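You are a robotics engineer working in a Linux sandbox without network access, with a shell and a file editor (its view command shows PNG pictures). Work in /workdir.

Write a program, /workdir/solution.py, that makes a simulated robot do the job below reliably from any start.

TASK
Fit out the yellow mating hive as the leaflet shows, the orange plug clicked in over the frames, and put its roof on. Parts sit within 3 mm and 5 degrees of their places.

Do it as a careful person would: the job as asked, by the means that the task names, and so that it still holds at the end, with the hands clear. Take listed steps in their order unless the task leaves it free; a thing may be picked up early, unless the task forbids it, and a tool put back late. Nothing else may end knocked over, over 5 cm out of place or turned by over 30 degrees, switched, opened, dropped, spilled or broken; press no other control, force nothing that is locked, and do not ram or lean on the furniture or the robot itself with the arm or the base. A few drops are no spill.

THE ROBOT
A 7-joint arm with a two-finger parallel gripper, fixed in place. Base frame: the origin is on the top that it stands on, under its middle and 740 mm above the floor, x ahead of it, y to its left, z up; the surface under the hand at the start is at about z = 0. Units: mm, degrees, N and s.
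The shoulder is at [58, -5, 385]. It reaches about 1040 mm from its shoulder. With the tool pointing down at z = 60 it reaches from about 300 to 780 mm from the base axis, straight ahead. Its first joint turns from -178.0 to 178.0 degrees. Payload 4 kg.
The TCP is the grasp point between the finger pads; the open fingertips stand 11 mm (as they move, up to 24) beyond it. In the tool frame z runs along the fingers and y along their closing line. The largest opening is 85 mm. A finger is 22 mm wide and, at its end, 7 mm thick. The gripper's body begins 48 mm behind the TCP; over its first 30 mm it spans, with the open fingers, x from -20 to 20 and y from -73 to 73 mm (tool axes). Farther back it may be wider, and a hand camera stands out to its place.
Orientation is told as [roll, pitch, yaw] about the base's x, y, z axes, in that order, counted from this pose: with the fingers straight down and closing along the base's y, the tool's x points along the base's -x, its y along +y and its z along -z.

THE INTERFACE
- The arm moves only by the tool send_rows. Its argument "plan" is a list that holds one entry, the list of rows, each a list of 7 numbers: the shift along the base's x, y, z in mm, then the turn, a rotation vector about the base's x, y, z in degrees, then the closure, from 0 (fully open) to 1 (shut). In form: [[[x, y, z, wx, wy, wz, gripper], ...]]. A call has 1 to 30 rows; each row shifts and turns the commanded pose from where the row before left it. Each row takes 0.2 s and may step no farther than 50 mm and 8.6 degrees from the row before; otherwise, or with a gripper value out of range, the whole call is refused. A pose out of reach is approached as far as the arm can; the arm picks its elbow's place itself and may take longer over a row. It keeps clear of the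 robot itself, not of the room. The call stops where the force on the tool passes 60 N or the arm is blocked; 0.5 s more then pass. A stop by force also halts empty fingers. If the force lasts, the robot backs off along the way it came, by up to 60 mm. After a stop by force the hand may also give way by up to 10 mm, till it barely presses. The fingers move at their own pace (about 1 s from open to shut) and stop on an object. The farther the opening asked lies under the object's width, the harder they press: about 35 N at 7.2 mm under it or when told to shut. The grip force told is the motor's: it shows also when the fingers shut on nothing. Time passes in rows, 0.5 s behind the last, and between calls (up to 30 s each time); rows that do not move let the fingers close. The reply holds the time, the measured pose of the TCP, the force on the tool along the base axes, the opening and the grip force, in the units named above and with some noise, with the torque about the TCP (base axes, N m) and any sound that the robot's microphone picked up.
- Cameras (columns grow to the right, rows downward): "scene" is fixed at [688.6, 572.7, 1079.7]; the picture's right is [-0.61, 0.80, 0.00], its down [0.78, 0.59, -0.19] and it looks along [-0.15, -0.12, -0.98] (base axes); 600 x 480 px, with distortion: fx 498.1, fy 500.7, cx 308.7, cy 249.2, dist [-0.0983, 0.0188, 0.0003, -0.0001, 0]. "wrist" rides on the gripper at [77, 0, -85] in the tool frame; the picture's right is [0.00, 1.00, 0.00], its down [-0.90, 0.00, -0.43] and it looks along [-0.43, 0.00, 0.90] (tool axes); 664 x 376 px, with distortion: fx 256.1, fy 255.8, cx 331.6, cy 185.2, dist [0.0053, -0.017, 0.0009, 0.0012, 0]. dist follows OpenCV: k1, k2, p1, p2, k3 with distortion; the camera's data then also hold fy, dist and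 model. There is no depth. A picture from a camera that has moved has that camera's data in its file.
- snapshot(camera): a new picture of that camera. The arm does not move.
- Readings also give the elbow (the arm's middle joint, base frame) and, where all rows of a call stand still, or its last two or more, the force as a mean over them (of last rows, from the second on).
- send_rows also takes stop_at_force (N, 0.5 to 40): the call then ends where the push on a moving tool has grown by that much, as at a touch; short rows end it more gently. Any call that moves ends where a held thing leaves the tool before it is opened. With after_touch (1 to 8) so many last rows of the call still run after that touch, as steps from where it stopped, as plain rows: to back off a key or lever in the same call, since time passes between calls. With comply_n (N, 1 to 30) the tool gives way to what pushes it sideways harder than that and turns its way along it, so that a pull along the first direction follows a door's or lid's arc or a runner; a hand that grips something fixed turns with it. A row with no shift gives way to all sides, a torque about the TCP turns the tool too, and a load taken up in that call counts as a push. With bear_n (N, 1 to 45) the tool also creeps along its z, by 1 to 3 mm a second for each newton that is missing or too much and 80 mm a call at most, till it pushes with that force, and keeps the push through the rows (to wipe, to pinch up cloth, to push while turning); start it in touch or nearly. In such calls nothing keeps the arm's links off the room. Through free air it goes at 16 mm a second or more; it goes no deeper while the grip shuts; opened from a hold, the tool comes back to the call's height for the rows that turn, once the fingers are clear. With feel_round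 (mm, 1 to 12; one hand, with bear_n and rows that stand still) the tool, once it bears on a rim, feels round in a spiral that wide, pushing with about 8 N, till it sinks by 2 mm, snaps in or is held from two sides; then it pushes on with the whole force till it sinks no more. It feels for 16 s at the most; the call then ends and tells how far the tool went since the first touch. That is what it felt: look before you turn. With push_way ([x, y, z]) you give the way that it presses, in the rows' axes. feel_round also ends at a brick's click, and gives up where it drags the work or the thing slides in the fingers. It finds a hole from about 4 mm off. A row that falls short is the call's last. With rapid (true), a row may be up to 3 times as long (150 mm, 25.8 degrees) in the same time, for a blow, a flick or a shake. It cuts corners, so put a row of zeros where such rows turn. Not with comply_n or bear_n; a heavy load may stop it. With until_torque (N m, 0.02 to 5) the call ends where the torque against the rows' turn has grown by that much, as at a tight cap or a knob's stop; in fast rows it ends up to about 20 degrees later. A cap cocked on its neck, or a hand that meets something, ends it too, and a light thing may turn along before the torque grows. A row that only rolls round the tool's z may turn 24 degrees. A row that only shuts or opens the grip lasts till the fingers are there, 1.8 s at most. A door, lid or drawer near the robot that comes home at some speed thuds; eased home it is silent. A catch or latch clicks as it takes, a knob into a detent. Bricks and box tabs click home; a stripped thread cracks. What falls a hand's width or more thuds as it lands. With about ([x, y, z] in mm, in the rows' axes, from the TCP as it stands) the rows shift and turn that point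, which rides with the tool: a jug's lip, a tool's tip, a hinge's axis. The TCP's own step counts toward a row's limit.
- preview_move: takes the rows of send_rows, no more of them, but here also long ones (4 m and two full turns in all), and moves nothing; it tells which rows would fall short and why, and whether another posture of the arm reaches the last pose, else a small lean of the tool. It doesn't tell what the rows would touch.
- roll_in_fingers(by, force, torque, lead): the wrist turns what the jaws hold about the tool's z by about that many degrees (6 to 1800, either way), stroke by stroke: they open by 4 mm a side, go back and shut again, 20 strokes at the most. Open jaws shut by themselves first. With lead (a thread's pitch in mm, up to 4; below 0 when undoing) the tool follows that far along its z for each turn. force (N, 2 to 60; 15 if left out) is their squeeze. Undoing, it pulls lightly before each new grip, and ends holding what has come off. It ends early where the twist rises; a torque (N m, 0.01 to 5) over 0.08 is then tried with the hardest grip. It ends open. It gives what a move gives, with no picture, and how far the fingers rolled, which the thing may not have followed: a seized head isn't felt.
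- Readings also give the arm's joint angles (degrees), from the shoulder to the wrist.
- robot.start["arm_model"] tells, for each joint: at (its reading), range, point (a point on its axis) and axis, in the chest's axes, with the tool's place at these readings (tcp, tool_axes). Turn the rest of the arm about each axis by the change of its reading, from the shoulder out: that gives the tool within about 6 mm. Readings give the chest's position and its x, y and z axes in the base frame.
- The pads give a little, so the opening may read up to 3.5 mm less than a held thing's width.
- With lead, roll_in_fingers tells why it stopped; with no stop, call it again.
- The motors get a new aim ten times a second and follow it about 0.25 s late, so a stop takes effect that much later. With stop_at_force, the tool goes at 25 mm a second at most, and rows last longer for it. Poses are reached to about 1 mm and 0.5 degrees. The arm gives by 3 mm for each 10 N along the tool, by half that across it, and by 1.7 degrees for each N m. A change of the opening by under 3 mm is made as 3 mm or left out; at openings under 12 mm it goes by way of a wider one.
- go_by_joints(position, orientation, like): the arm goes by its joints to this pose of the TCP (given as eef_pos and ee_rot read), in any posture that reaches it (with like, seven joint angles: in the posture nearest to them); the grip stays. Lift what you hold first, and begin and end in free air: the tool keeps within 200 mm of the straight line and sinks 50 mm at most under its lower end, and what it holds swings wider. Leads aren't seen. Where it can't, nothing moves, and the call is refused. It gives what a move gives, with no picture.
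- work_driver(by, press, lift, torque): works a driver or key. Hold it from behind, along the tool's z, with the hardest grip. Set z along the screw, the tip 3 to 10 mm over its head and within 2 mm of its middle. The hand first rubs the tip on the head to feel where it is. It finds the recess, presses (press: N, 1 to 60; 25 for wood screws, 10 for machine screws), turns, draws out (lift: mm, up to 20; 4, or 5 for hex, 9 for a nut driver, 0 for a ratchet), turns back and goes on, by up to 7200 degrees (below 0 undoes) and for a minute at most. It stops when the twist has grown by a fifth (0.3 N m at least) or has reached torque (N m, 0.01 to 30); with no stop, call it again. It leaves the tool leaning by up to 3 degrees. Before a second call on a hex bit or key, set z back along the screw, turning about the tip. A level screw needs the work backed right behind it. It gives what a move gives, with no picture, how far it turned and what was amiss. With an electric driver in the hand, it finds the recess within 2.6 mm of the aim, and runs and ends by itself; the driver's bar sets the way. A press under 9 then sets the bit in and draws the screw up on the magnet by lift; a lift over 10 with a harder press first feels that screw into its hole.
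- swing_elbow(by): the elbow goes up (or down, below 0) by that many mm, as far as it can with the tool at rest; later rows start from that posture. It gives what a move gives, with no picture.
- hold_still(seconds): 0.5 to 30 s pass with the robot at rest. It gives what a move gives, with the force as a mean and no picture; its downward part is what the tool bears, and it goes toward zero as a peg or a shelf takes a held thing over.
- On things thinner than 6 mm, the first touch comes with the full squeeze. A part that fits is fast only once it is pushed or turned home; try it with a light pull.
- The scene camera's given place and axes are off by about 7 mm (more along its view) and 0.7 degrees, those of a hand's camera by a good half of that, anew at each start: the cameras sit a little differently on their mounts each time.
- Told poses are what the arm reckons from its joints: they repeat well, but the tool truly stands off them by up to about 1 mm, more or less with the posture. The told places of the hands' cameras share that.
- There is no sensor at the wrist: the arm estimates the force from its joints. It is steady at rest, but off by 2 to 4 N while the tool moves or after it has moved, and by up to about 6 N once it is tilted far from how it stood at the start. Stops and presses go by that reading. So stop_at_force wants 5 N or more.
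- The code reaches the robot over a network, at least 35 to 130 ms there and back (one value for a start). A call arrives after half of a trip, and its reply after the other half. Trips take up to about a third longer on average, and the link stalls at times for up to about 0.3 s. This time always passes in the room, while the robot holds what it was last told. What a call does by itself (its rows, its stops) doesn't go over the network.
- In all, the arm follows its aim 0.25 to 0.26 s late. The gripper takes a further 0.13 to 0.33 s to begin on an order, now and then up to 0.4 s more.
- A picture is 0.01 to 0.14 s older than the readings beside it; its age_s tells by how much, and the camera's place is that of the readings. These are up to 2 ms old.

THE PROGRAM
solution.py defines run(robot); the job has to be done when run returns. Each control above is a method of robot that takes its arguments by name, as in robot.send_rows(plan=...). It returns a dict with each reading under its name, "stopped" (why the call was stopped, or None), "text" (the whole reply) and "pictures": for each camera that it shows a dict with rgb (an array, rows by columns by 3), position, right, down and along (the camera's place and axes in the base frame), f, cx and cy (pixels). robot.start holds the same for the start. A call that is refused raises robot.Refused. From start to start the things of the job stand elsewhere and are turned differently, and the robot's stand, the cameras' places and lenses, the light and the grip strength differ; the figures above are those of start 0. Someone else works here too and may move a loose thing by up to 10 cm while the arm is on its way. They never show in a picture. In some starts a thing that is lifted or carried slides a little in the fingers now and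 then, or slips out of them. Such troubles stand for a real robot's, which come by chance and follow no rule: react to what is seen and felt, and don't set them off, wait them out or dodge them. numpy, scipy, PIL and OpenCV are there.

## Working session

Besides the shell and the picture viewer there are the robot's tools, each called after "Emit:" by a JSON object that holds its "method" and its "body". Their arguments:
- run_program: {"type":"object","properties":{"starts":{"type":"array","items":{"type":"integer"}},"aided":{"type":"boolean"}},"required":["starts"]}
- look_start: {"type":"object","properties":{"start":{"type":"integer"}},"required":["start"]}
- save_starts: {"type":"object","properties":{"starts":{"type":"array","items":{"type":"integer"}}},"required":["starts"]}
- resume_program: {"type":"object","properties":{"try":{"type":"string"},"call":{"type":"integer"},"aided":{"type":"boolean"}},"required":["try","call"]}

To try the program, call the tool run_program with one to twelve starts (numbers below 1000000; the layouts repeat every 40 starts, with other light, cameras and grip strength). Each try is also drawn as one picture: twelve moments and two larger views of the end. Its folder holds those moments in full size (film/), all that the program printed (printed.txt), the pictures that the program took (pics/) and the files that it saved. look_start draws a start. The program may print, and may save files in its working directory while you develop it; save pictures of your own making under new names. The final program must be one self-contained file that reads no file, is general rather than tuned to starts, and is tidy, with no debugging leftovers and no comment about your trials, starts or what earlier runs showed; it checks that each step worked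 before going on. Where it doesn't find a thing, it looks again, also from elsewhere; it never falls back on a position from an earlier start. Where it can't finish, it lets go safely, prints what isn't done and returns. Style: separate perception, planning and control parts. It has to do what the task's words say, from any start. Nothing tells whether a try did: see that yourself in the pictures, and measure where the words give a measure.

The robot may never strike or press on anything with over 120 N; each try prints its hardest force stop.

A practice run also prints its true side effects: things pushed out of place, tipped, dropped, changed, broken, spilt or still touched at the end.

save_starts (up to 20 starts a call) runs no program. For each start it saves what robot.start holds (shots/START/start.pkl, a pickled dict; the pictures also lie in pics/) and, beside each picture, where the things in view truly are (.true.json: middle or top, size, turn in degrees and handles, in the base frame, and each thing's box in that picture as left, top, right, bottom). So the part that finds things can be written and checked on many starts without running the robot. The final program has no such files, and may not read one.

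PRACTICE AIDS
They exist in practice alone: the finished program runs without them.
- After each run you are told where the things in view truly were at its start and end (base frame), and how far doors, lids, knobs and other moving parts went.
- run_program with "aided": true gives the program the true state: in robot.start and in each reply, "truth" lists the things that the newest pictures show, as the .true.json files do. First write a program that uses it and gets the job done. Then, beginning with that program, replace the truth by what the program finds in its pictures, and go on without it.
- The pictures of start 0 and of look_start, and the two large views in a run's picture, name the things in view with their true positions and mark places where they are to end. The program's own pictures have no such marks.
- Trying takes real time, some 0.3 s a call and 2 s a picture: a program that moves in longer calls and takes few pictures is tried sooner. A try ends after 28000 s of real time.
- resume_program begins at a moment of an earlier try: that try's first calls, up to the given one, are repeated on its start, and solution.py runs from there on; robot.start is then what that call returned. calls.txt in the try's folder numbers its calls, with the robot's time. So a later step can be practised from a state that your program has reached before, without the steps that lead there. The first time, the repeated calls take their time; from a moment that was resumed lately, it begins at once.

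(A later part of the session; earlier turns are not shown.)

View /workdir/runs/046_start110/film.png

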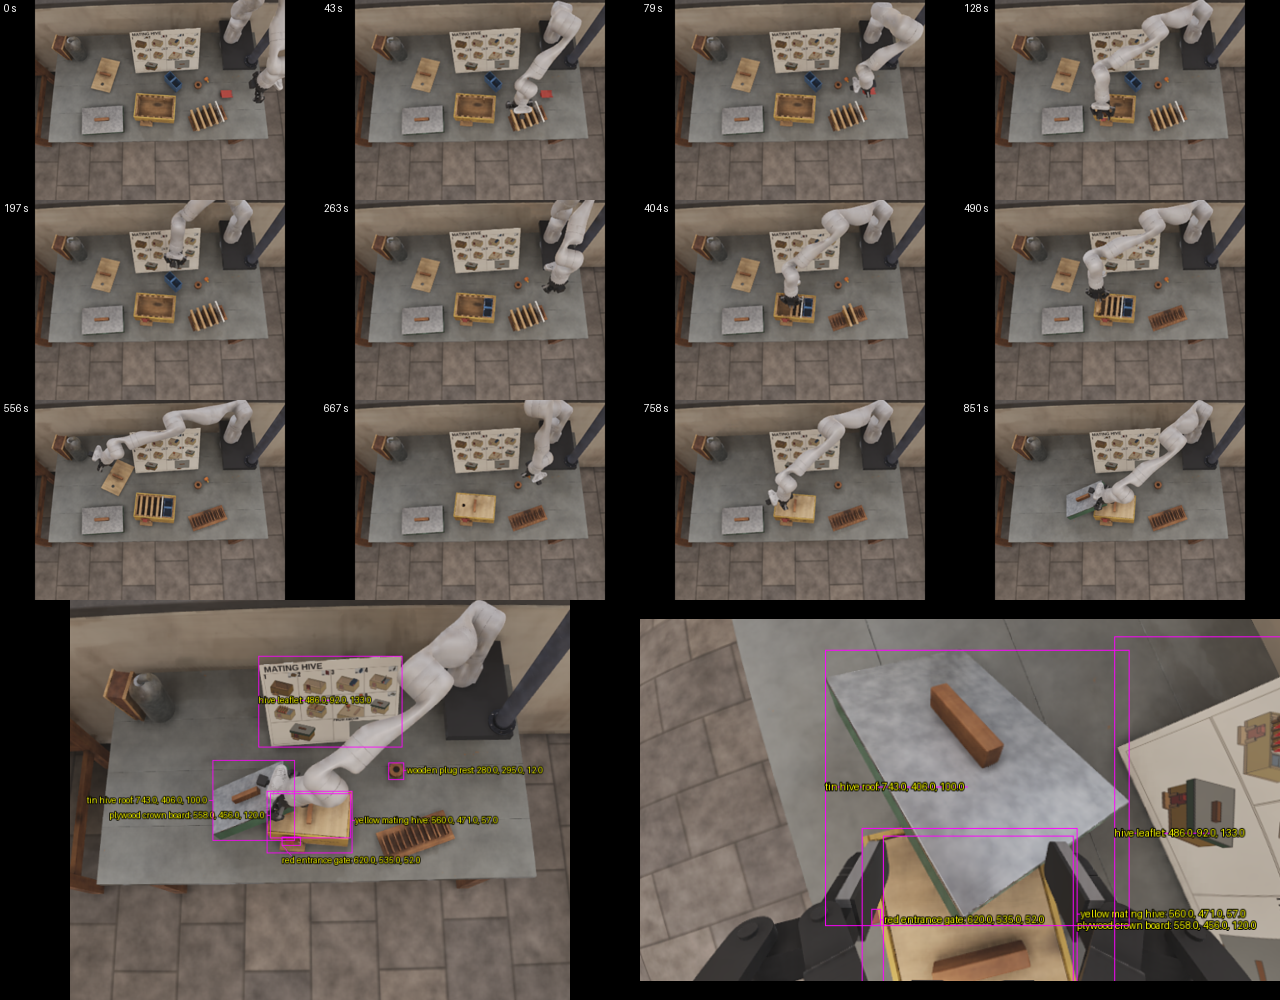

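```bash
cd /workdir/dev; cat p4_kit.py
```

```text
# How far a pose may be off, along and about the axes.
FLAT = (12, 12, 0.05, 0.02, 0.02, 8)
ON_TABLE = (12, 12, 0.6, 0.2, 0.2, 8)  # as the arm's own errors make it seem
IN_SLOT = (2, 3, 2, 2, 2, 2)
IN_RACK = (0.2, 3, 1, 0.5, 2, 1)
SEATED = (1.2, 1.2, 0.3, 0.3, 0.3, 1)
IN_HAND = (0.5, 0.7, 1.5, 0.4, 3, 0.4)
SLIPPED = (3, 0.7, 3, 0.5, 4, 0.5)
COCKED = (3, 1.5, 3, 4, 4, 2)
MISJUDGED = (8, 8, 6, 0.7, 0.7, 3)  # by a camera that is not calibrated
ADRIFT = (8, 8, 8, 8, 8, 8)
WORKSPACE = 1150

# A fitted pose, the share of its border that the pictures bear out, and how many points of that border show.
Fit = collections.namedtuple("Fit", "share count pose")
NO_FIT = Fit(0.0, 0, None)


def table_doubt(view):
    return ON_TABLE if view.tool is not None and view.camera.calibrated else FLAT


def best_of(fits):
    return max(fits, key=lambda found: found.share * found.count ** 0.25, default=NO_FIT)


def settle_on_table(view, shape, pose, others):
    unknown = Unknown(shape, pose, shift(*carry(pose, shape.centre)), table_doubt(view), others)
    fit([view], [unknown], (5, 4, 3, 2, 1.5))
    share, count = agreement(view, shape, unknown.pose, others)
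    framed = view.shows(view.project(carry(unknown.pose, shape.skin(20)))).mean()
    return Fit(share * min(1.0, 0.5 + framed), count, unknown.pose)


def spots(view, marks, radius, height, others, near):
    """Places on the table over which the picture shows a patch of these materials, the likeliest first."""
    centre, span = (np.zeros(2), WORKSPACE) if near is None else near
    cell = np.clip(radius / 12, 3, 8)
    steps = np.arange(-span - radius, span + radius, cell)
    x, y = np.meshgrid(centre[0] + steps, centre[1] + steps)
    points = np.stack([x, y, 0 * x + height], -1)
    uv, rays = view.project(points), points - view.pose[:3, 3]
    cover = np.max([lookup(view.likeness(mark), uv) for mark in marks], 0)
    cover *= view.shows(uv, 0) & (unit(rays) @ view.pose[:3, 2] > 0.45)
    marked = cover > 0.1
    cover[marked] *= np.isinf(view.cast(others, unit(rays[marked]))[0])
    core, wide = (cv2.GaussianBlur(cover, (0, 0), size * radius / cell) for size in (0.45, 1.0))
    patch = core - 0.9 * wide
    peak = (patch == cv2.dilate(patch, np.ones((7, 7)))) & (patch > 0.03)
    peak &= np.hypot(x - centre[0], y - centre[1]) < span
    return points[peak][np.argsort(-patch[peak])]


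def bar_handles(width):
    """A hanging part is taken across its top bar, or by a lug when it lies flat."""
    return [Handle((0, 0, -5), "x", width, (0, -25, 25))] + [
        Handle((0, y, -5), "z", 10, (0, -6, 6), range(0, 360, 10)) for y in (-61, 61)]


def edge_handles(width, edge, side, foot):
    """A hanging part may also be taken across any of its edges, or by the lip of its top bar."""
    points = [(0, y, z) for y in (-side, side) for z in (-35, -60, foot)] + [(0, 0, foot)]
    return [Handle(point, "x", edge, tilts=ALL_ROUND) for point in points] + [
        Handle((0, y, -5), "x", width, tilts=ALL_ROUND) for y in (-61, -45, 45, 61)] + [
        Handle((x, y, -5), "z", 10, tilts=(90, 270)) for x in (-4.3, 4.3) for y in (-36, -18, 0, 18, 36)]


class Kit:
    """Where the things are, as far as the pictures have shown."""

    def __init__(self):
        self.bench = None
        self.hand = Thing("hand", finger_shape(85))
        self.leaflet = Thing("leaflet", LEAFLET, [PAPER], [LEAFLET_LEAN])
        self.hive = Thing("hive", HIVE, [YELLOW, LINER], handles=[
            Handle((0, y, RIM - 2.5), "y", 5, (-90, -45, 0, 45, 90), (0,)) for y in (-71.5, 71.5)] + [
            Handle((x, 0, RIM - 2.5), "x", 4.6, (-40, 0, 40), (0,)) for x in (-118.7, 118.7)])
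        self.rack = Thing("rack", RACK, [PINE, COMB, BROWN])
        self.rest = Thing("plug rest", REST, [BROWN], period=0)
        self.gate = Thing("gate", GATE, [RED], [turn(x=75.56), turn(x=-90), turn(x=180)], handles=[
            Handle((0, -1.5, 76), "x", 50, tilts=range(-60, 61, 5)),
            Handle((0, -1.5, 55), "x", 50, tilts=range(-110, 111, 10)),
            Handle((0, -1.5, 15), "x", 50, tilts=range(40, 321, 10)),
            Handle((0, -12, 72), "x", 26, tilts=range(-90, 91, 10)),
            Handle((0, -1.5, 40), "z", 80, tilts=range(0, 360, 20))], spares=[
            Handle((0, -13, 70), "x", 26, tilts=range(95, 266, 5))] + [
            Handle((0, -1.5, z), "x", 50, tilts=range(95, 266, 5)) for z in (35, 55)])
        self.feeder = Thing("feeder", FEEDER, [BLUE], [turn(), turn(y=90), turn(x=90)], 180, [
            Handle((0, 0, 83), "y", 12), Handle((0, 0, 70), "x", 50, (-35, 35), range(-110, 111, 10))], [
            Handle((0, y, z), "x", 50, tilts=ALL_ROUND) for y in (-44, 0, 44) for z in (12, 45, 78)] + [
            Handle((x, y, 84), "x", 3, tilts=range(-45, 46, 15)) for x in (-23.5, 23.5) for y in (-30, 30)] + [
            Handle((0, y, 84), "y", width, (0, -6, 6), range(-60, 61, 15))
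            for y, width in ((-54.5, 3), (0, 12), (54.5, 3))])
        self.excluder = Thing("excluder", EXCLUDER, [WHITE], [turn(y=88.64), turn(x=83.25)], 180,
                              bar_handles(8), edge_handles(8, 4, 53.5, -91))
        self.frames = [Thing(f"frame {number}", FRAME, [PINE, COMB], [turn(y=88.5), turn(x=80.3), turn()], 180,
                             bar_handles(14), edge_handles(14, 10, 51, -83)) for number in (1, 2, 3, 4)]
        twists = (0, -12, 12, -24, 24)
        self.board = Thing("crown board", BOARD, [PLY], handles=[
            Handle((0, 0, 17), "x", 12, (0, -22, 22), twists=twists), Handle((0, 0, 17), "y", 76)], spares=[
            Handle((x, y, 3), "z", 6, tilts=ALL_ROUND) for x in (-104, 0, 104) for y in (-57, 0, 57) if x or y])
        self.plug = Thing("plug", PLUG, [ORANGE], [turn(y=90), turn(y=62.6), turn(y=180)], 0, [
            Handle((0, 0, z), "y", 27.5, tilts=range(-180, 180, 5)) for z in (12, 16)], [
            Handle((0, 0, 9), "x", 27.5, tilts=ALL_ROUND)])
        self.roof = Thing("roof", ROOF, [BROWN], period=180, handles=[
            Handle((0, 0, 53), "y", 18, (0, -18, 18, -34, 34), twists=twists)])
        self.parts = self.frames + [self.excluder, self.gate, self.feeder, self.board, self.plug, self.roof]
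        for thing, place in zip(self.parts, RACK_FRAMES + [RACK_EXCLUDER]):
            thing.carrier, thing.local, thing.seat = self.rack, place, place
        self.things = [self.hive, self.feeder, self.board, self.rack, self.roof, self.leaflet, self.gate, self.plug,
                       self.rest, self.excluder] + self.frames

    def bodies(self, *without):
        """Shape and pose of all known things but these and what they carry."""
        return [(thing.shape, thing.pose) for thing in self.things
                if thing.known and not any(thing is other or thing.rides(other) for other in without)]

    def obstacles(self, *without):
        """The bodies, the robot's stand, and the wall, which runs behind the robot and the leaflet."""
        fixed = [(STAND, np.eye(4)), (POLE, np.eye(4))]
        if self.leaflet.known:
            foot, top = carry(self.leaflet.pose, [(0, 0, 0), (0, 0, 307)])
            mirrored = np.cross(top, foot)[2] < 0
            fixed.append((WALL, turn(z=heading(top)) @ (shift(z=1500) @ turn(x=180) if mirrored else turn())))
        return self.bodies(*without) + fixed

    def loose(self):
        return [thing for thing in self.things if thing.carrier is None]

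    def lost(self):
        return [thing for thing in self.parts if not thing.known and thing.last is not None]

    def standing(self):
        """The things that are known to rest on the table."""
        return [thing for thing in self.loose() if thing.known and thing.levelled(thing.pose) is not None]

    def mark_bench(self):
        """Note the stretch of the bench that the things stand on: it is sure to bear a part."""
        feet = np.vstack([carry(pose, shape.skin(20)) for shape, pose in self.bodies()] + [[(60, 0, 0)]])
        self.bench = cv2.convexHull(feet[feet[:, 2] < 12, :2].astype(np.float32))

    def inland(self, site):
        """How far a place lies inside that stretch."""
        return cv2.pointPolygonTest(self.bench, (float(site[0]), float(site[1])), True)

    def over_hive(self, thing):
        """Whether a thing lies in the hive or on it."""
        if not thing.known:
            return False
        points = carry(inverse(self.hive.pose) @ thing.pose, thing.shape.skin(12))
        return bool(np.all(np.abs(points[:, :2]) < (116, 69), axis=1).any())

    def laden(self, thing):
        """The shape of a thing together with what it carries."""
        load = [box for other in self.things if other.carrier is thing for box in other.shape.boxes_at(other.local)]
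        return Shape(thing.shape.boxes + load, thing.shape.rods) if load else thing.shape

    def plausible(self, thing, pose):
        """Whether a thing can rest in this pose: borne under its middle, and not deep inside anything."""
        points = carry(pose, thing.shape.skin(5))
        gaps = np.min([points[:, 2]] + [shape.distance(carry(inverse(other), points))
                                        for shape, other in self.obstacles(thing)], 0)
        borne = gaps < 3.5
        for other in set(self.lost()) - {thing}:  # it may still be near its last place
            borne |= other.shape.distance(carry(inverse(other.last), points)) < 30
        contacts, middle = points[borne, :2].astype(np.float32), carry(pose, [thing.shape.centre])
        if self.leaflet.known and UNDER_LEAFLET.distance(carry(inverse(upright(self.leaflet.pose)), middle)) < 0:
            return False
        return gaps.min() > -3 and len(contacts) > 0 \
            and cv2.pointPolygonTest(cv2.convexHull(contacts), middle[0, :2].tolist(), True) > -9

    # ---- fitting near a given pose

    def unknown(self, thing, sigma, pose):
        pivot = shift(*carry(pose, thing.shape.centre))
        if thing.carrier is self.hand:
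            pivot = self.hand.pose @ shift(z=15) @ turn(y=heading(self.hand.pose[2, [2, 0]]))
        elif thing.carrier is self.rack:
            pivot = pose @ shift(z=8 - thing.seat[2, 3])
        elif thing.carrier is not None:
            pivot[:3, :3] = thing.carrier.pose[:3, :3]
        others = [(other.shape, other.pose) for other in self.things if other.known and other is not thing]
        if self.excluder.rides(self.hive) and (thing is self.hive or thing.rides(self.hive)):
            others.append((SHADOW, self.hive.pose))
        return Unknown(thing.shape, pose, pivot, sigma, others)

    def refit(self, views, thing, sigma, pose):
        fits = []
        for reaches in ((4, 3, 2, 1.5) if views[0].tool is None else (6, 4, 3, 2, 1.5), (2, 1.5, 1.5)):
            unknown = self.unknown(thing, sigma, pose)
            fit(views, [unknown], reaches)
            shares, counts = np.array([agreement(view, thing.shape, unknown.pose, unknown.others + view.robot)
                                       for view in views]).T
            fits.append(Fit(shares @ counts / max(counts.sum(), 1), counts.sum(), unknown.pose))
            if fits[0].share > 0.7:
                break
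        return max(fits, key=lambda found: found.share)

    def remeasure(self, views, thing):
        """The fit of a part that does not lie on the table; it is taken to be in its seat if that looks as good."""
        if thing.carrier is self.rack:
            slot, foot = self.rack.pose @ thing.seat, (0, 0, 8 - thing.seat[2, 3])
            fits = [self.refit(views, thing, IN_RACK, slot)]
            for lean in (-6, 6, -12, 12, -18, 18, -24, 24) if fits[0].share < 0.7 else ():
                fits.append(self.refit(views, thing, IN_RACK, slot @ turned_about(np.eye(4), foot, y=lean)))
            return max(fits, key=lambda found: (found.share + 0.15 * (found is fits[0])) * found.count ** 0.5)
        found = self.refit(views, thing, IN_SLOT, thing.pose)
        if thing.seat is None:
            return found
        seated = self.refit(views, thing, SEATED, thing.carrier.pose @ thing.seat)
        return found if seated.share < 0.75 and found.share > max(seated.share + 0.07, 0.6) else seated

    def way_up(self, views, thing, pose):
        """The feeder has the same border when turned over: it lies as before, unless its inner edges deny that."""
        if thing is not self.feeder:
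            return pose
        kept, turned = pose, pose @ turned_about(np.eye(4), FEEDER.centre, x=180)
        if pose[:3, 2] @ (thing.pose if thing.known else thing.last)[:3, 2] < 0:
            kept, turned = turned, kept
        gain = sum(sign * creasing(view, FEEDER, pose, self.bodies(thing) + view.robot)
                   for view in views if view.tool is not None for sign, pose in ((1, turned), (-1, kept)))
        return turned if gain > 15 else kept

    def orient_rack(self, view):
        """A full rack looks much the same when turned end for end: turn it if the picture speaks for that."""
        rack, bodies, gains = self.rack, self.bodies(self.rack), []
        shape = self.laden(rack)
        fitted = settle_on_table(view, shape, rack.pose, bodies + view.robot).pose
        for pose in (fitted, fitted @ turn(z=180)):
            share, count = agreement(view, shape, pose, bodies + view.robot)
            overlap = clearance(carry(pose, shape.skin(6)), bodies, 0.0, table=False) < -4
            gains.append((share - 0.4) * count - 15 * overlap)
        if gains[1] > gains[0] + 8:
            rack.pose, rack.sure = fitted @ turn(z=180), False

    def sight_hive(self, view):
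        """The fit of the hive in the picture of a camera that is not calibrated yet."""
        hive, others = self.hive, self.bodies(self.hive) + view.robot
        poses = [raised(hive.pose, height) @ turn(z=yaw) for height in (-10, -5, 0, 5, 10) for yaw in (-2, 0, 2)]
        guesses = search(view, HIVE, poses, others, 28, 2.0)
        found = best_of(self.refit([view], hive, MISJUDGED, guess) for _, guess in guesses[:3])
        if found.share < 0.7:
            moved = self.find(view, hive, (hive.centre[:2], 150), hive.pose)
            found = best_of([found, self.refit([view], hive, MISJUDGED, moved.pose)]) if moved.share else found
        return found

    def landing_board(self, view, pose):
        """How much speaks for the landing board of a hive in this pose, or against it."""
        points = carry(pose, HIVE.skin(4)[HIVE.skin(4)[:, 1] < -76])
        rays, uv = points - view.pose[:3, 3], view.project(points)
        depth = view.cast([(HIVE, pose)] + self.bodies(self.hive) + view.robot, unit(rays))[0]
        seen = view.shows(uv) & (depth > np.linalg.norm(rays, axis=1) - 1)
        return (lookup(view.likeness(LINER), uv[None])[0] - 0.3)[seen].sum()

    def calibrate(self, views, sightings):
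        """Fit the cameras' errors to pictures in which the hive seems to stand so; whether they all agree then."""
        ahead, reverse = (sum(self.landing_board(view, pose @ turn(z=yaw)) for view, pose in zip(views, sightings))
                          for yaw in (0, 180))
        sightings = [pose @ turn(z=180 * (reverse > ahead)) for pose in sightings]
        unknown = self.unknown(self.hive, FLAT, upright(sightings[-1]))
        reconcile(views, sightings, unknown)
        fit(views, [unknown], (3, 2, 1.5, 1.5), calibrate=True)
        for view in views:
            view.camera.calibrated = True
        for thing in self.loose():
            if thing.known:
                thing.pose = unknown.pose @ (turn() if thing is self.hive else inverse(sightings[0]) @ thing.pose)
        shares = [agreement(view, HIVE, unknown.pose, unknown.others + view.robot)[0] for view in views]
        self.hive.sure = bool(min(shares) > 0.55)
        return self.hive.sure

    def learn(self, view, but=()):
        Chart(view, self.bodies()).learn(but)

    def track(self, view, thing):
        """Bring a thing's pose up to date. True if seen, False if it has gone, None if the picture does not tell."""
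        level, close = thing.levelled(thing.pose) if thing.carrier is None else None, view.tool is not None
        if level is not None:
            found = self.refit([view], thing, table_doubt(view), level)
        else:
            found = self.remeasure([view], thing) if close else NO_FIT
        if found.count < 25:
            return None
        if level is not None and close and thing is self.plug:  # only a close picture tells which way it lies
            found = best_of([found, self.find(view, thing, (thing.centre[:2], 150))])
        elif level is not None and found.share < 0.6:
            other = self.find(view, thing, (thing.centre[:2], 150), level)
            if other.share > max(found.share + 0.1, 0.55) and other.count > 0.6 * found.count:
                found = other
        if found.share < 0.45:
            thing.sure &= found.share > 0.3
            return None if found.share > 0.3 else False
        if thing is self.hive and thing.sure and found.count < 150 and within(found.pose, thing.pose, 6, 3):
            return True  # a glimpse confirms a pose, but is too little to improve on it
        if close or not np.less(thing.offset(found.pose, thing.pose), (7, 15)).all():
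            thing.pose, thing.sure = self.way_up([view], thing, found.pose), close
        return True

    def gauge(self, view, part):
        """Measure how a part sits in the fingers, where it may have sunk or turned; whether it shows there."""
        tool, others = self.hand.pose, self.bodies(part) + view.robot
        down, pads = -unit(tool[2, :3] * (1, 0, 1)), (0, 0, 15)

        def trials(sigma, drops, turns):
            poses = [tool @ raised(turned_about(part.local, pads, **angles), drop, down)
                     for drop in drops for angles in turns]
            guesses = search(view, part.shape, poses, others, 4, 2.0, tool[:3, [0, 2]].T)
            moved = (self.refit([view], part, sigma, guess) for _, guess in guesses[:8])
            return [found for found in moved if novelty(view, part.shape, found.pose, fits[0].pose, others) > 0.08]

        def merit(found):
            move = inverse(tool) @ found.pose @ inverse(part.local)
            slide = carry(move, pads) - pads
            oddness = np.linalg.norm(slide - 0.7 * max(slide @ down, 0) * down) + 0.3 * np.linalg.norm(rotvec(move))
            left_over = uncovered(view, part.shape, found.pose, RED) if part is self.gate else 0
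            return found.share + 0.09 * (found is fits[0]) - oddness / 80 - 3 / (found.count + 1) - left_over / 1500

        fits = [self.refit([view], part, IN_HAND, part.pose)]
        fits += trials(SLIPPED, (0, 6, 12), [{"y": angle} for angle in range(-16, 17, 4)])
        if max(fits, key=merit).share < 0.78:
            fits += trials(SLIPPED, (0, 6, 12, 18, 24), [{"y": angle} for angle in range(-60, 61, 5)])
            fits += trials(COCKED, (0,), [{"x": angle} for angle in range(-20, 21, 4)])
        found = max(fits, key=merit)
        if found.share >= 0.35:
            part.pose = found.pose
        return found.share >= 0.35

    # ---- searching

    def find(self, view, thing, near=None, like=None):
        """The best fit of a thing on the table, `near` (place, radius) or anywhere, turned `like` a pose or anyhow."""
        shape, others = self.laden(thing), self.bodies(thing) + view.robot
        marked = np.isin(shape.material, thing.marks)
        low, high = shape.low[marked].min(0), shape.high[marked].max(0)
        middle, radius = (low + high) / 2, np.linalg.norm(np.sort(high - low)[1:]) / 2
        step = np.clip(800 / shape.radius, 4, 20)
        if like is None:
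            fits, turns = [], [turn(z=yaw) @ rest for rest in thing.rests
                               for yaw in np.arange(0, max(thing.period, 1) if abs(rest[2, 2]) > 0.99 else 360, step)]
        else:
            fits = [settle_on_table(view, shape, like, others)]
            turns = [turn(z=yaw) @ like for yaw in step * np.arange(-(50 // step), 50 // step + 1)]
        turns = [shift(*-carry(pose, middle)[:2]) @ pose for pose in turns]
        for spot in spots(view, thing.marks, radius, carry(turns[0], middle)[2], others, near)[:14]:
            gap, tried = np.clip(0.06 * shape.radius * view.scale(spot), 1.3, 2.5), []
            for _, pose in search(view, shape, shift(*spot[:2]) @ np.array(turns), others, 0.5 * radius + 5, gap):
                if len(tried) < 4 and all(thing.offset(pose, other)[1] > 25 for other in tried):
                    tried.append(pose)
                    fits.append(settle_on_table(view, shape, pose, others))
                    if 0.3 < fits[-1].share < 0.8:
                        fits += [settle_on_table(view, shape, slid, others)
                                 for _, slid in search(view, shape, [fits[-1].pose], others, 18, 1.3)]
            if best_of(fits).share > 0.65:
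                break
        return best_of(fits)

    def spot(self, view, thing, near=None):
        """Search the table for a thing, by default all round the hive; whether it was found."""
        if near is None and self.hive.known and thing is not self.hive:
            near = self.hive.centre[:2], 520 if thing is self.leaflet else 700
        found = self.find(view, thing, near)
        enough = 0.62 if thing in (self.leaflet, self.rest) else 0.5  # the others get a closer look before use
        seen = found.share > enough and (self.bench is None or self.inland(found.pose[:2, 3]) > -150)
        if seen:
            thing.pose, thing.sure = found.pose, False
        return seen

    def update(self, view):
        """Look for all things on the table in a picture of the whole bench."""
        for thing in self.loose():
            if self.track(view, thing) is False if thing.known else thing.last is None:
                thing.sure = False
                self.spot(view, thing)
        if self.rack.known and self.excluder.carrier is self.rack:
            self.orient_rack(view)
        self.learn(view)

    def quest(self, views, thing, centre, span):
        odds, bodies = views[0].camera.odds(), self.bodies(thing)
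        return Quest([Chart(view, bodies).weigh(odds) for view in views], thing.shape, bodies, centre, span)

    def seek(self, views, thing, centre):
        """The fit of the best pose, whatever it is, in which close pictures show a part near a place."""
        quest, tried, results = self.quest(views, thing, centre, 260), [], [(0.0, NO_FIT)]

        def examine(pose, sigma=ADRIFT):
            found = self.refit(views, thing, sigma, pose)
            colours = quest.rate(found.pose[None] @ shift(*thing.shape.centre))[0]
            framed = sum(view.shows(view.project(carry(found.pose, thing.shape.centre)), 10) for view in views)
            if found.count > 60 and framed > 1 and (colours > 0 or found.share > 0.8) \
                    and self.plausible(thing, found.pose):
                results.append(((found.share + 0.5 * colours) * found.count ** 0.25, found))
                results.sort(key=lambda result: -result[0])

        for hint in thing.hints:
            examine(hint, IN_SLOT)
        for view in views[-3:]:
            if (lying := self.find(view, thing, (centre, 260))).share > 0.6:
                examine(lying.pose, ON_TABLE)
        for pose in quest.best(thing.hints):
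            if len(tried) < 12 and not any(np.less(thing.offset(pose, other), (12, 15)).all() for other in tried):
                tried.append(pose)
                examine(pose)
        for step in quest.random.normal(0, 3, (12, 6)):
            if 0.3 < results[0][1].share < 0.75:
                examine(nudged(results[0][1].pose @ shift(*thing.shape.centre), step) @ shift(*-thing.shape.centre))
        return results[0][1]

    def confirm(self, views, thing, enough):
        """Measure a part again; False if the pictures show its place, and too little of it there."""
        found = self.remeasure(views, thing)
        if found.count > 60 and found.share >= enough:
            thing.pose = found.pose
        return found.count <= 60 or found.share >= enough

    def rediscover(self, views, centre, shaken):
        """Give a place to that lost part which close pictures show best; whether there is one."""
        finds = {shape: self.seek(views, thing, centre) for shape, thing in {t.shape: t for t in self.lost()}.items()}
        shape = max(finds, key=lambda shape: finds[shape].share, default=None)
        if shape is None or finds[shape].share < 0.58:
            return False
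        pose = finds[shape].pose
        thing = min((thing for thing in self.lost() if thing.shape is shape),
                    key=lambda thing: min(thing.offset(thing.last, pose)[0], 25) + (thing in shaken))
        pose = self.way_up(views, thing, pose)
        level = thing.levelled(pose)
        thing.pose, thing.sure = pose if level is None else level, True
        return True

    def recover(self, views, centre):
        """Check the parts round a place, and search for all that are lost; those found may have hidden others."""
        shaken = [thing for thing in self.parts if thing.known and thing.levelled(thing.pose) is None
                  and np.linalg.norm(thing.centre[:2] - centre) < 260]
        for _ in range(2):
            shaken = [thing for thing in shaken if not self.confirm(views, thing, 0.6)]
        states, found = {thing: dict(vars(thing)) for thing in shaken}, True
        for thing in shaken:
            thing.lose()
        while found:
            found = self.rediscover(views, centre, shaken)
            for thing in shaken:
                if not thing.known:
                    vars(thing).update(states[thing])
                    if not self.confirm(views, thing, 0.6 if found else 0.4):
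                        thing.lose()
```

```bash
cd /workdir/dev; sed -n 318,671p p5_planning.py
```

```text
        return {grip: grip.cost + self.rate(grip) for grip in found.values()}


HOVER = 70.0
SLANTS = [carry(turn(z=yaw), (1, 0, 1)) for yaw in range(0, 360, 45)]

# A held thing is brought to `entry` mm over its place, and measured again `low` mm over it.
# `local` is the pose in the frame of the thing that takes it, if that is not the table.
Place = collections.namedtuple("Place", "pose entry low cost local", defaults=[30.0, 8.0, 0.0, None])
# The hand comes and goes with this opening along `way`, a vector that rises by 1.
Room = collections.namedtuple("Room", "cost opening way")
Plan = collections.namedtuple("Plan", "cost grip start place taking leaving onward")
# The shut fingertips go from one tool pose to another, bearing on a thing or pushing it.
Stroke = collections.namedtuple("Stroke", "start end bearing cost", defaults=[20.0])


class Planner:
    """Chooses how to take a thing so that it can be brought to one of several places."""

    def __init__(self, kinematics, kit):
        self.arm, self.kit = kinematics, kit
        self.failures = []  # tool poses that have given trouble

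    @staticmethod
    def lifts(thing, start, bodies):
        """The ways, as (cost, way), along which a thing can be lifted from where it is."""
        skin, own = carry(start, thing.shape.skin(6)), start[:3, 2] / max(start[2, 2], 0.1)
        ways = [(0.0, own)] * int(0.9 < start[2, 2] < 0.999) + [(0.0, UP)] + [(1.5, way) for way in SLANTS]
        enough = min(clearance(skin + UP, bodies, 1.0), 1.0) - 1.5
        free = [(cost, way) for cost, way in ways
                if all(clearance(skin + height * way, bodies, 1.0) > enough for height in (6, 15, 30, 50, HOVER))]
        return free or ways[:1]

    def room(self, tool, width, margins, bodies, own, ways=((0.0, UP),)):
        """The best room for the hand to come to a tool pose round the body `own`, or to leave it."""
        best, shut = Room(np.inf, None, UP), hand_clearance(tool, width, bodies)
        failures = sum(within(tool, other, 30, 17) for other in self.failures)
        for margin in margins if shut >= 0.8 and failures < 3 else ():
            opening = min(width + 2 * margin, 85)
            least = min(shut, hand_clearance(tool, opening, bodies))
            for cost, way in ways if least >= 0.8 else ():
                stroke = (raised(tool, height, way) for height in (0, 12, 30, 50, HOVER))
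                if all(hand_clearance(pose, opening, bodies + [own], 1.0) >= 0.8 for pose in stroke):
                    cost += 2 / least + 1.5 / margin + 3 * failures
                    best = Room(cost, opening, way) if cost < best.cost else best
                    break
            if least > 5 and best.opening:
                break
        return best

    def taking(self, thing, start, grip, bodies, ways):
        """The room for picking a thing up; a twisted grip also needs room for the thing to turn."""
        for share in (0.5, 1.0) if grip.twist else ():
            turned = start @ turned_about(np.eye(4), grip.pinch, z=share * grip.twist)
            if clearance(carry(turned, thing.shape.skin(15)), bodies, 4.0, table=False) < 3:
                return Room(np.inf, None, UP)
        margins = (30, 20) if grip.twist else (9, 6, 4, 2.5)
        return self.room(start @ grip.before, grip.width, margins, bodies, (thing.shape, start), ways)

    def leaving(self, thing, place, grip, bodies):
        return self.room(place.pose @ grip.tool, grip.width, (6, 4, 2.5), bodies, (thing.shape, place.pose))

    def ease(self, tools, height):
        """A cost for how near the limits of reach a vertical stroke above each tool pose lies."""
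        slack = np.minimum(self.arm.slack(tools), self.arm.slack(raised(tools, height)))
        cost = 6 / (np.abs(slack) + 6) + 0.8 * (1 + tools[..., 2, 2])
        return np.where((slack < 0) | (tools[..., 2, 2] > -0.3), np.inf, cost)

    def stroke(self, tool, top, router):
        """The postures in which the arm can go down to a tool pose, and up again."""
        paths, sound = self.arm.follow(self.arm.postures(top), through([top, tool, top]))
        return np.array([path[0] for path in paths[sound] if router.arm_room(path) > 0]).reshape(-1, 7)

    def carrying(self, thing, grip, pick, way, place, bodies):
        """A cost for the arm's postures from the pick to the place, and the way if it needs no change of posture."""
        router = Router(self.arm, bodies, grip.width, (thing.shape, inverse(grip.tool)))
        put, hover = place.pose @ grip.tool, raised(pick, HOVER, way)
        postures = self.stroke(pick, hover, router)
        if not len(postures) or not len(self.stroke(put, raised(put, place.entry), router)):
            return np.inf, []
        route = router.route(postures, hover, raised(put, place.entry), [put])
        return (2.5, []) if route is None else (min(route[0] / 4, 2.0), sum(route[1], []) + [put])

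    def plan(self, thing, start, places, grips):
        """The best plan to bring a thing from a pose to one of the places with one of the grips, or None."""
        bodies = self.kit.obstacles(thing)
        costs = np.array([self.ease(place.pose @ np.array([grip.tool for grip in grips]), place.entry) + place.cost
                          for place in places])
        costs += self.ease(start @ np.array([grip.before for grip in grips]), HOVER)
        costs += [grip.poorness(start, places[0].pose) for grip in grips]
        ways, rooms, plans = self.lifts(thing, start, bodies), {}, []
        for index, number in zip(*np.unravel_index(np.argsort(costs, axis=None), costs.shape)):
            cost, grip, place = costs[index, number], grips[number], places[index]
            best = min((plan.cost for plan in plans), default=np.inf)
            if cost + 1.0 >= best or len(plans) > 12:
                break
            taking = rooms[number] = rooms.get(number) or self.taking(thing, start, grip, bodies, ways)
            if cost + taking.cost < best:
                leaving = self.leaving(thing, place, grip, bodies)
                cost += taking.cost + leaving.cost
                if cost < best:
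                    strain, onward = self.carrying(thing, grip, start @ grip.before, taking.way, place, bodies)
                    if strain < np.inf:
                        plans.append(Plan(cost + strain, grip, start, place, taking, leaving, onward))
        return min(plans, key=lambda plan: plan.cost, default=None)

    def takers(self, thing, handles, hold=0):
        """The choice of grips for picking a thing up."""
        start, bodies = thing.pose, self.kit.obstacles(thing)
        ways = self.lifts(thing, start, bodies)

        def rate(grip):
            tool = start @ grip.before
            if self.ease(tool, HOVER) < np.inf and (room := self.taking(thing, start, grip, bodies, ways)).opening:
                if len(self.stroke(tool, raised(tool, HOVER, room.way), Router(self.arm, bodies, grip.width))):
                    return self.ease(tool, HOVER) + room.cost
            return np.inf
        return Choice(grips_of(thing, handles, hold), start, rate)

    def givers(self, fitting, hold=0):
        """The choice of grips for putting a part in its seat."""
        thing, bodies, (places, grips) = fitting.thing, self.kit.obstacles(fitting.thing), self.seats(fitting, hold)

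        def rate(grip):
            eases = [self.ease(place.pose @ grip.tool, place.entry) + place.cost for place in places]
            costs = (eases[i] + self.leaving(thing, places[i], grip, bodies).cost
                     for i in np.argsort(eases)[:6] if eases[i] < np.inf)
            return next((cost for cost in costs if cost < np.inf), np.inf)
        return Choice([grip for grip in grips if not grip.twist], places[0].pose, rate)

    def lodgings(self, thing, rests, choices, gap):
        """Poses on the table, `gap` clear of all else, with grips of each choice in easy reach, and those grips."""
        start, centre, steps = thing.pose, thing.shape.centre, np.arange(-1000, 1001, 40)
        bodies, skin, margin = self.kit.obstacles(thing), thing.shape.skin(20), 0.5 * thing.shape.radius
        sites = [shift(*site) for site in thing.centre[:2] + np.array(list(itertools.product(steps, steps)))
                 if self.kit.inland(site) > margin + 10
                 and clearance(np.array([[*site, 5], [*site, 50]]), bodies, margin, table=False) >= margin]
        options, tried = [], []
        for rest in rests:
            hands = list(itertools.takewhile(len, (choice.spread(rest) for choice in choices)))
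            if len(hands) < len(choices):
                continue
            turns = [turn(z=yaw) @ shift(*-carry(rest, centre)[:2]) @ rest for yaw in range(0, 360, 20)]
            poses = (np.reshape(sites, (-1, 1, 4, 4)) @ np.array(turns)).reshape(-1, 4, 4)
            costs = np.linalg.norm((poses - start)[:, :3] @ np.r_[centre, 1], axis=1) / 500
            costs += np.linalg.norm(rotvec(poses @ inverse(start)), axis=1) / 300
            for hand in hands:
                eases = np.array([self.ease(poses @ grip.tool, HOVER) + cost for grip, cost in hand.items()])
                costs += np.minimum(np.sort(eases, axis=0)[:3], eases.min(0) + 3).mean(0)
            options += [(cost, pose, hands) for cost, pose in zip(costs, poses) if cost < np.inf]
        for _, pose, hands in sorted(options, key=lambda option: option[0]):
            if not any(within(pose, other, 50, 30) for other in tried) \
                    and clearance(carry(pose, skin), bodies, gap, table=False) >= gap:
                tried.append(pose)
                yield pose, [list(hand) for hand in hands]

    def stage(self, fitting, handles, hold):
        """A plan that lays a part down on the table where it can be taken to its seat, or None."""
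        thing, places, plans = fitting.thing, self.seats(fitting, hold)[0], []
        choices = [self.takers(thing, handles, hold), self.givers(fitting, hold)]
        for pose, (takers, givers) in itertools.islice(self.lodgings(thing, thing.attitudes, choices, 20), 150):
            second = self.plan(thing, pose, places, givers)
            first = second and self.plan(thing, thing.pose, [Place(pose)], takers)
            if first:
                plans.append(first._replace(cost=first.cost + second.cost))
            if len(plans) >= 5:
                break
        return min(plans, key=lambda plan: plan.cost, default=None)

    def choose(self, fitting, handles):
        """A plan that takes a part to its seat, or else by one of the handles to the table, or None.

        A part may slide some way in the fingers, so two moves with a deep hold are better than a shallow one.
        """
        thing = fitting.thing
        for hold in (7, 0):
            if plan := self.plan(thing, thing.pose, *self.seats(fitting, hold)) or self.stage(fitting, handles, hold):
                return plan
        return None

    @staticmethod
    def seats(fitting, hold):
        """The places at which a part may be let go, and the grips in which the camera sees it go in."""
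        places = [place._replace(pose=fitting.base.pose @ place.pose, local=place.pose) for place in fitting.places]
        return places, [grip for grip in grips_of(fitting.thing, fitting.thing.handles, hold)
                        if fitting.sight((grip.tool @ WRIST_MOUNT)[:3, 3])]

    def ready_rests(self, fitting):
        """The ways of resting on the table from which a part can be taken straight to its seat."""
        givers = self.givers(fitting)
        return [rest for rest in fitting.thing.attitudes if givers.spread(rest)]

    def clear_away(self, thing, ready):
        """A plan that lays a thing down in the open, as few turns from one of the ready rests as may be; or None."""
        start, bodies = thing.pose, self.kit.obstacles(thing)
        takers = self.takers(thing, thing.handles + thing.spares)
        tiers = [(ready, [takers])]
        for _ in range(2):
            turners = Choice([grip for grip in takers.grips if any(map(grip.suits, tiers[-1][0]))], start, lambda _: 0)
            tiers.append(([rest for rest in thing.attitudes if turners.spread(rest)], [takers, turners]))
        as_it_is = raised(start, -carry(start, thing.shape.skin(6))[:, 2].min())
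        tiers += [(thing.attitudes, [takers]), ([as_it_is], [takers])]
        for (rests, choices), gap in itertools.product(tiers, (70, 45, 25)):
            for pose, (grips, *onward) in itertools.islice(self.lodgings(thing, rests, choices, gap), 40):
                if not within(pose, start, 60, 40) and all(self.handy(thing, pose, hand, bodies) for hand in onward):
                    if plan := self.plan(thing, start, [Place(pose)], grips):
                        return plan
        return None

    def handy(self, thing, pose, grips, bodies):
        """Whether a thing can be picked up from a pose on the table with one of the grips."""
        pose = thing.squared(pose)
        return any(self.ease(pose @ grip.before, HOVER) < np.inf
                   and self.taking(thing, pose, grip, bodies, [(0.0, UP)]).cost < np.inf for grip in grips)

    def slides(self, thing, skin, bodies):
        """Free moves of some of a thing's skin that bring it more into the open and within reach, the best first."""
        kit, start, options = self.kit, thing.pose, []
        outline = skin * (1, 1, 0) + (skin[:, 2].min() + 20) * UP
        grips = Choice(grips_of(thing, thing.handles), start, lambda _: 0).spread(start)

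        def plight(move):
            radius, inland = np.hypot(*(thing.centre + move)[:2]), kit.inland(thing.centre + move)
            cost = 0.3 * max(radius - 450, 0) + 0.3 * max(90 - inland, 0) + 3 * max(30 - inland, 0)
            cost += 0.08 * np.linalg.norm(move) - clearance(outline + move, bodies, 70.0, table=False)
            return cost - 50 * self.handy(thing, shift(*move) @ start, grips, bodies)

        axes = [heading(other.pose[:2, 0]) + 90 * side for other in (kit.hive, kit.rack) if other.known
                for side in range(4)]
        for bearing in axes + list(range(0, 360, 15)):
            moves = [carry(turn(z=bearing), (length, 0, 0)) for length in range(10, 301, 10)]
            moves = list(itertools.takewhile(lambda move: clearance(skin + move + 3 * UP, bodies, 0.0) > -1.5, moves))
            options += sorted(((plight(move), move) for move in moves[2::2]), key=lambda option: option[0])[:1]
        now = plight(0 * UP)
        return [move for cost, move in sorted(options, key=lambda option: option[0]) if cost < now - 4]

    @staticmethod
    def contacts(thing, way):
        """Places for the fingertips, as (point, bearing): behind a thing to push it, or bearing on it to draw it."""
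        skin, centre, side = carry(thing.pose, thing.shape.skin(4)), thing.centre, np.cross(UP, way)
        for aside, rise in itertools.product((0, -15, 15), (1.5, 10, 25, 50)):
            level = skin[:, 2].min() + rise
            ahead = skin[(np.abs((skin - centre) @ side - aside) < 9) & (skin[:, 2] > level + 2)]
            if len(ahead) and level < centre[2] + 10:
                back = ((ahead - centre) @ way).min() - 20
                yield np.r_[(centre + back * way + aside * side)[:2], level], False
        for lead in (20, 0, 35):
            above = centre + lead * way + 200 * UP
            depth = thing.shape.cast(carry(inverse(thing.pose), above), -thing.pose[None, 2, :3])[0][0]
            if depth < np.inf:
                yield above - depth * UP, True
        yield skin[skin[:, 2] > skin[:, 2].max() - 3].mean(0), True

    def rake(self, thing, pose):
        """A stroke of the shut fingertips that moves a thing towards the open, or None."""
        bodies, everything = self.kit.obstacles(thing), self.kit.obstacles()
        longest = 70 if thing.levelled(thing.pose) is None else 130
        skin = carry(thing.pose, thing.shape.skin(8))
        top = skin[skin[:, 2] > skin[:, 2].max() - 15]
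        for move in self.slides(thing, skin, bodies)[:16] + self.slides(thing, top, bodies)[:8]:
            for (point, bearing), limit in itertools.product(self.contacts(thing, unit(move)), (longest, 35)):
                stroke = unit(move) * (min(np.linalg.norm(move), limit) + 10 * (not bearing))
                for start in self.pokes(point, pose, everything, 5 * bearing)[:12]:
                    end = shift(*stroke) @ start
                    if all(hand_clearance(raised(step, 5 * bearing), 0, bodies) > 1 and self.arm.slack(step) > 0
                           for step in through([raised(start, HOVER), start, end, raised(end, HOVER)], 15)):
                        return Stroke(start, end, bearing)
        return None

    def drag(self, thing, goal):
        """A plan that slides a thing over the table to a pose, or None."""
        bodies, skin, plans = self.kit.obstacles(thing), thing.shape.skin(12), []
        now, *gaps = (clearance(carry(pose, skin), bodies, 10.0, table=False)
                      for pose in [thing.pose] + between(thing.pose, goal, 4))
        if min(gaps) < min(now, 6) or gaps[-1] < 6 or self.kit.inland(goal[:2, 3]) < 60:
            return None
        for grip in grips_of(thing, thing.handles):
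            pick, put = thing.pose @ grip.tool, goal @ grip.tool
            cost = self.ease(pick, HOVER) + self.ease(put, HOVER) + grip.cost + np.linalg.norm(grip.lever) / 100
            if cost < min((plan.cost for plan in plans), default=np.inf) and hand_clearance(put, 20, bodies) > 5:
                others = [body for body in self.kit.obstacles() if body[0] is not thing.shape]
                room = self.room(pick, grip.width, (5,), others, (thing.shape, thing.pose))
                plans.append(Plan(cost + room.cost, grip, thing.pose, Place(goal), room, room, [put]))
        return min((plan for plan in plans if plan.cost < np.inf), key=lambda plan: plan.cost, default=None)

    def shunt(self, fitting, home, sequel):
        """A plan that slides the hive to a pose near `home` in which `sequel` finds a move for a part, or None."""
        hive, start, goals, options = self.kit.hive, self.kit.hive.pose, [], []
        seat = inverse(start) @ fitting.base.pose @ fitting.seat
        for distance, bearing, yaw in itertools.product((20, 38), range(0, 360, 45), (0, -12, 12, -23, 23)):
            goal = turned_about(home, carry(home, HIVE.centre), z=yaw)
            goal[:3, 3] += carry(turn(z=bearing), (distance, 0, 0))
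            far = np.linalg.norm(((goal @ seat)[:3, 3] - self.arm.shoulder)[:2])
            goals.append((apart(goal, start) @ np.array([0.01, 0.02]) + max(far - 600, 0) / 25, goal))
        for cost, goal in sorted(goals, key=lambda option: option[0]):
            drag = self.drag(hive, goal)
            hive.pose = goal
            plan = drag and sequel()
            hive.pose = start
            if plan:
                options.append(drag._replace(cost=cost + plan.cost))
            if len(options) >= 5:
                break
        return min(options, key=lambda plan: plan.cost, default=None)

    def peril(self, thing, site, bodies):
        """A cost for carrying a thing over a place: other things, the bench's edge and the limit of reach are near."""
        room = clearance(np.array([[*site, 5], [*site, 50], [*site, 100]]), bodies, thing.shape.radius, table=False)
        return 1.3 - max(room, 0) / thing.shape.radius + np.clip(4 - self.kit.inland(site) / 25, 0, 8) \
            + max(np.hypot(*site) - 620, 0) / 80

    def courses(self, thing, goal):
        """Safe courses for a held thing. It passes over the hive only to go in, and is turned to fit before that."""
        start, end, bodies = thing.centre, carry(goal, thing.shape.centre), self.kit.obstacles(thing)
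        way, options = (end - start) * (1, 1, 0), []
        if np.linalg.norm(way) < 60:
            return []
        for along, aside in itertools.product((0, -0.2, 0.2), (0, -50, 50, -100, 100, -160, 160, -230, 230)):
            bow = along * way + aside * np.cross(UP, unit(way))
            points = parabola(start, end, bow)
            overhang = (np.abs(carry(inverse(self.kit.hive.pose), points)[:, :2]) - (105, 58)).max(1)
            perils = [self.peril(thing, point[:2], bodies) + 4 * (over < 10 < overhang[-1])
                      for point, over in zip(points, overhang)]
            cost = np.linalg.norm(np.gradient(points[:, :2], axis=0), axis=1) @ perils
            turned = MILESTONES[np.argmax(overhang < 30)] if overhang[-1] < 0 < overhang[0] else 1
            options += [(cost, Course(bow, max(turned, 0.1)))] + [(1.5 * cost, Course(bow, 1))] * int(turned < 1)
        return [course for _, course in sorted(options, key=lambda option: option[0])]

    def vantages(self, target, distance, pose, earlier=()):
        """Tool poses from which the wrist camera sees a point anew; those near the given pose come first."""
        bodies, options, gaze = self.kit.obstacles(self.kit.hand), [], unit(np.array([-0.25, 0, 1]))
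        for yaw, tilt in itertools.product(range(0, 360, 20), (-15, 0, 15, 30, 45)):
            tool = turn(z=yaw) @ turn(y=tilt) @ TOOL_DOWN
            sight = tool[:3, :3] @ gaze
            tool[:3, 3] = target - distance * sight - tool[:3, :3] @ WRIST_MOUNT[:3, 3]
            if self.arm.slack(tool) > 5:
                beam = target - np.linspace(0.3, 1, 20)[:, None] * distance * sight
                cost = apart(tool, pose)[1] / 150 + 3 * (1 + sight[2]) + 20 / self.arm.slack(tool)
                cost += sum(2 * (apart(tool, other)[1] < 55) + 2 * (other[:3, :3] @ gaze @ sight > 0.92)
                            for other in earlier)
                options.append((cost + 2 * (clearance(beam, bodies, 25.0) < 20), tool))
        options.sort(key=lambda option: option[0])
        return [tool for _, tool in options if hand_clearance(tool, 85, bodies, 30.0) >= 25]

    def pokes(self, point, pose, bodies, spare):
        """Tool poses, the easiest first, that have the shut fingertips at a point and are free `spare` mm higher."""
        options = []
        for yaw, tilt in itertools.product(range(0, 360, 20), range(-40, 41, 10)):
            edge = shift(-11 * np.sign(tilt), 0, -fingertip(0))
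            tool = shift(*point) @ turn(z=yaw) @ TOOL_DOWN @ turn(y=-tilt) @ edge
            cost = self.ease(tool, 40) + abs(tilt) / 20 + apart(tool, pose)[1] / 200
            if cost < np.inf and hand_clearance(raised(tool, spare), 0, bodies) > 1 + 0.4 * spare:
                options.append((cost, tool))
        return [tool for _, tool in sorted(options, key=lambda option: option[0])]
```

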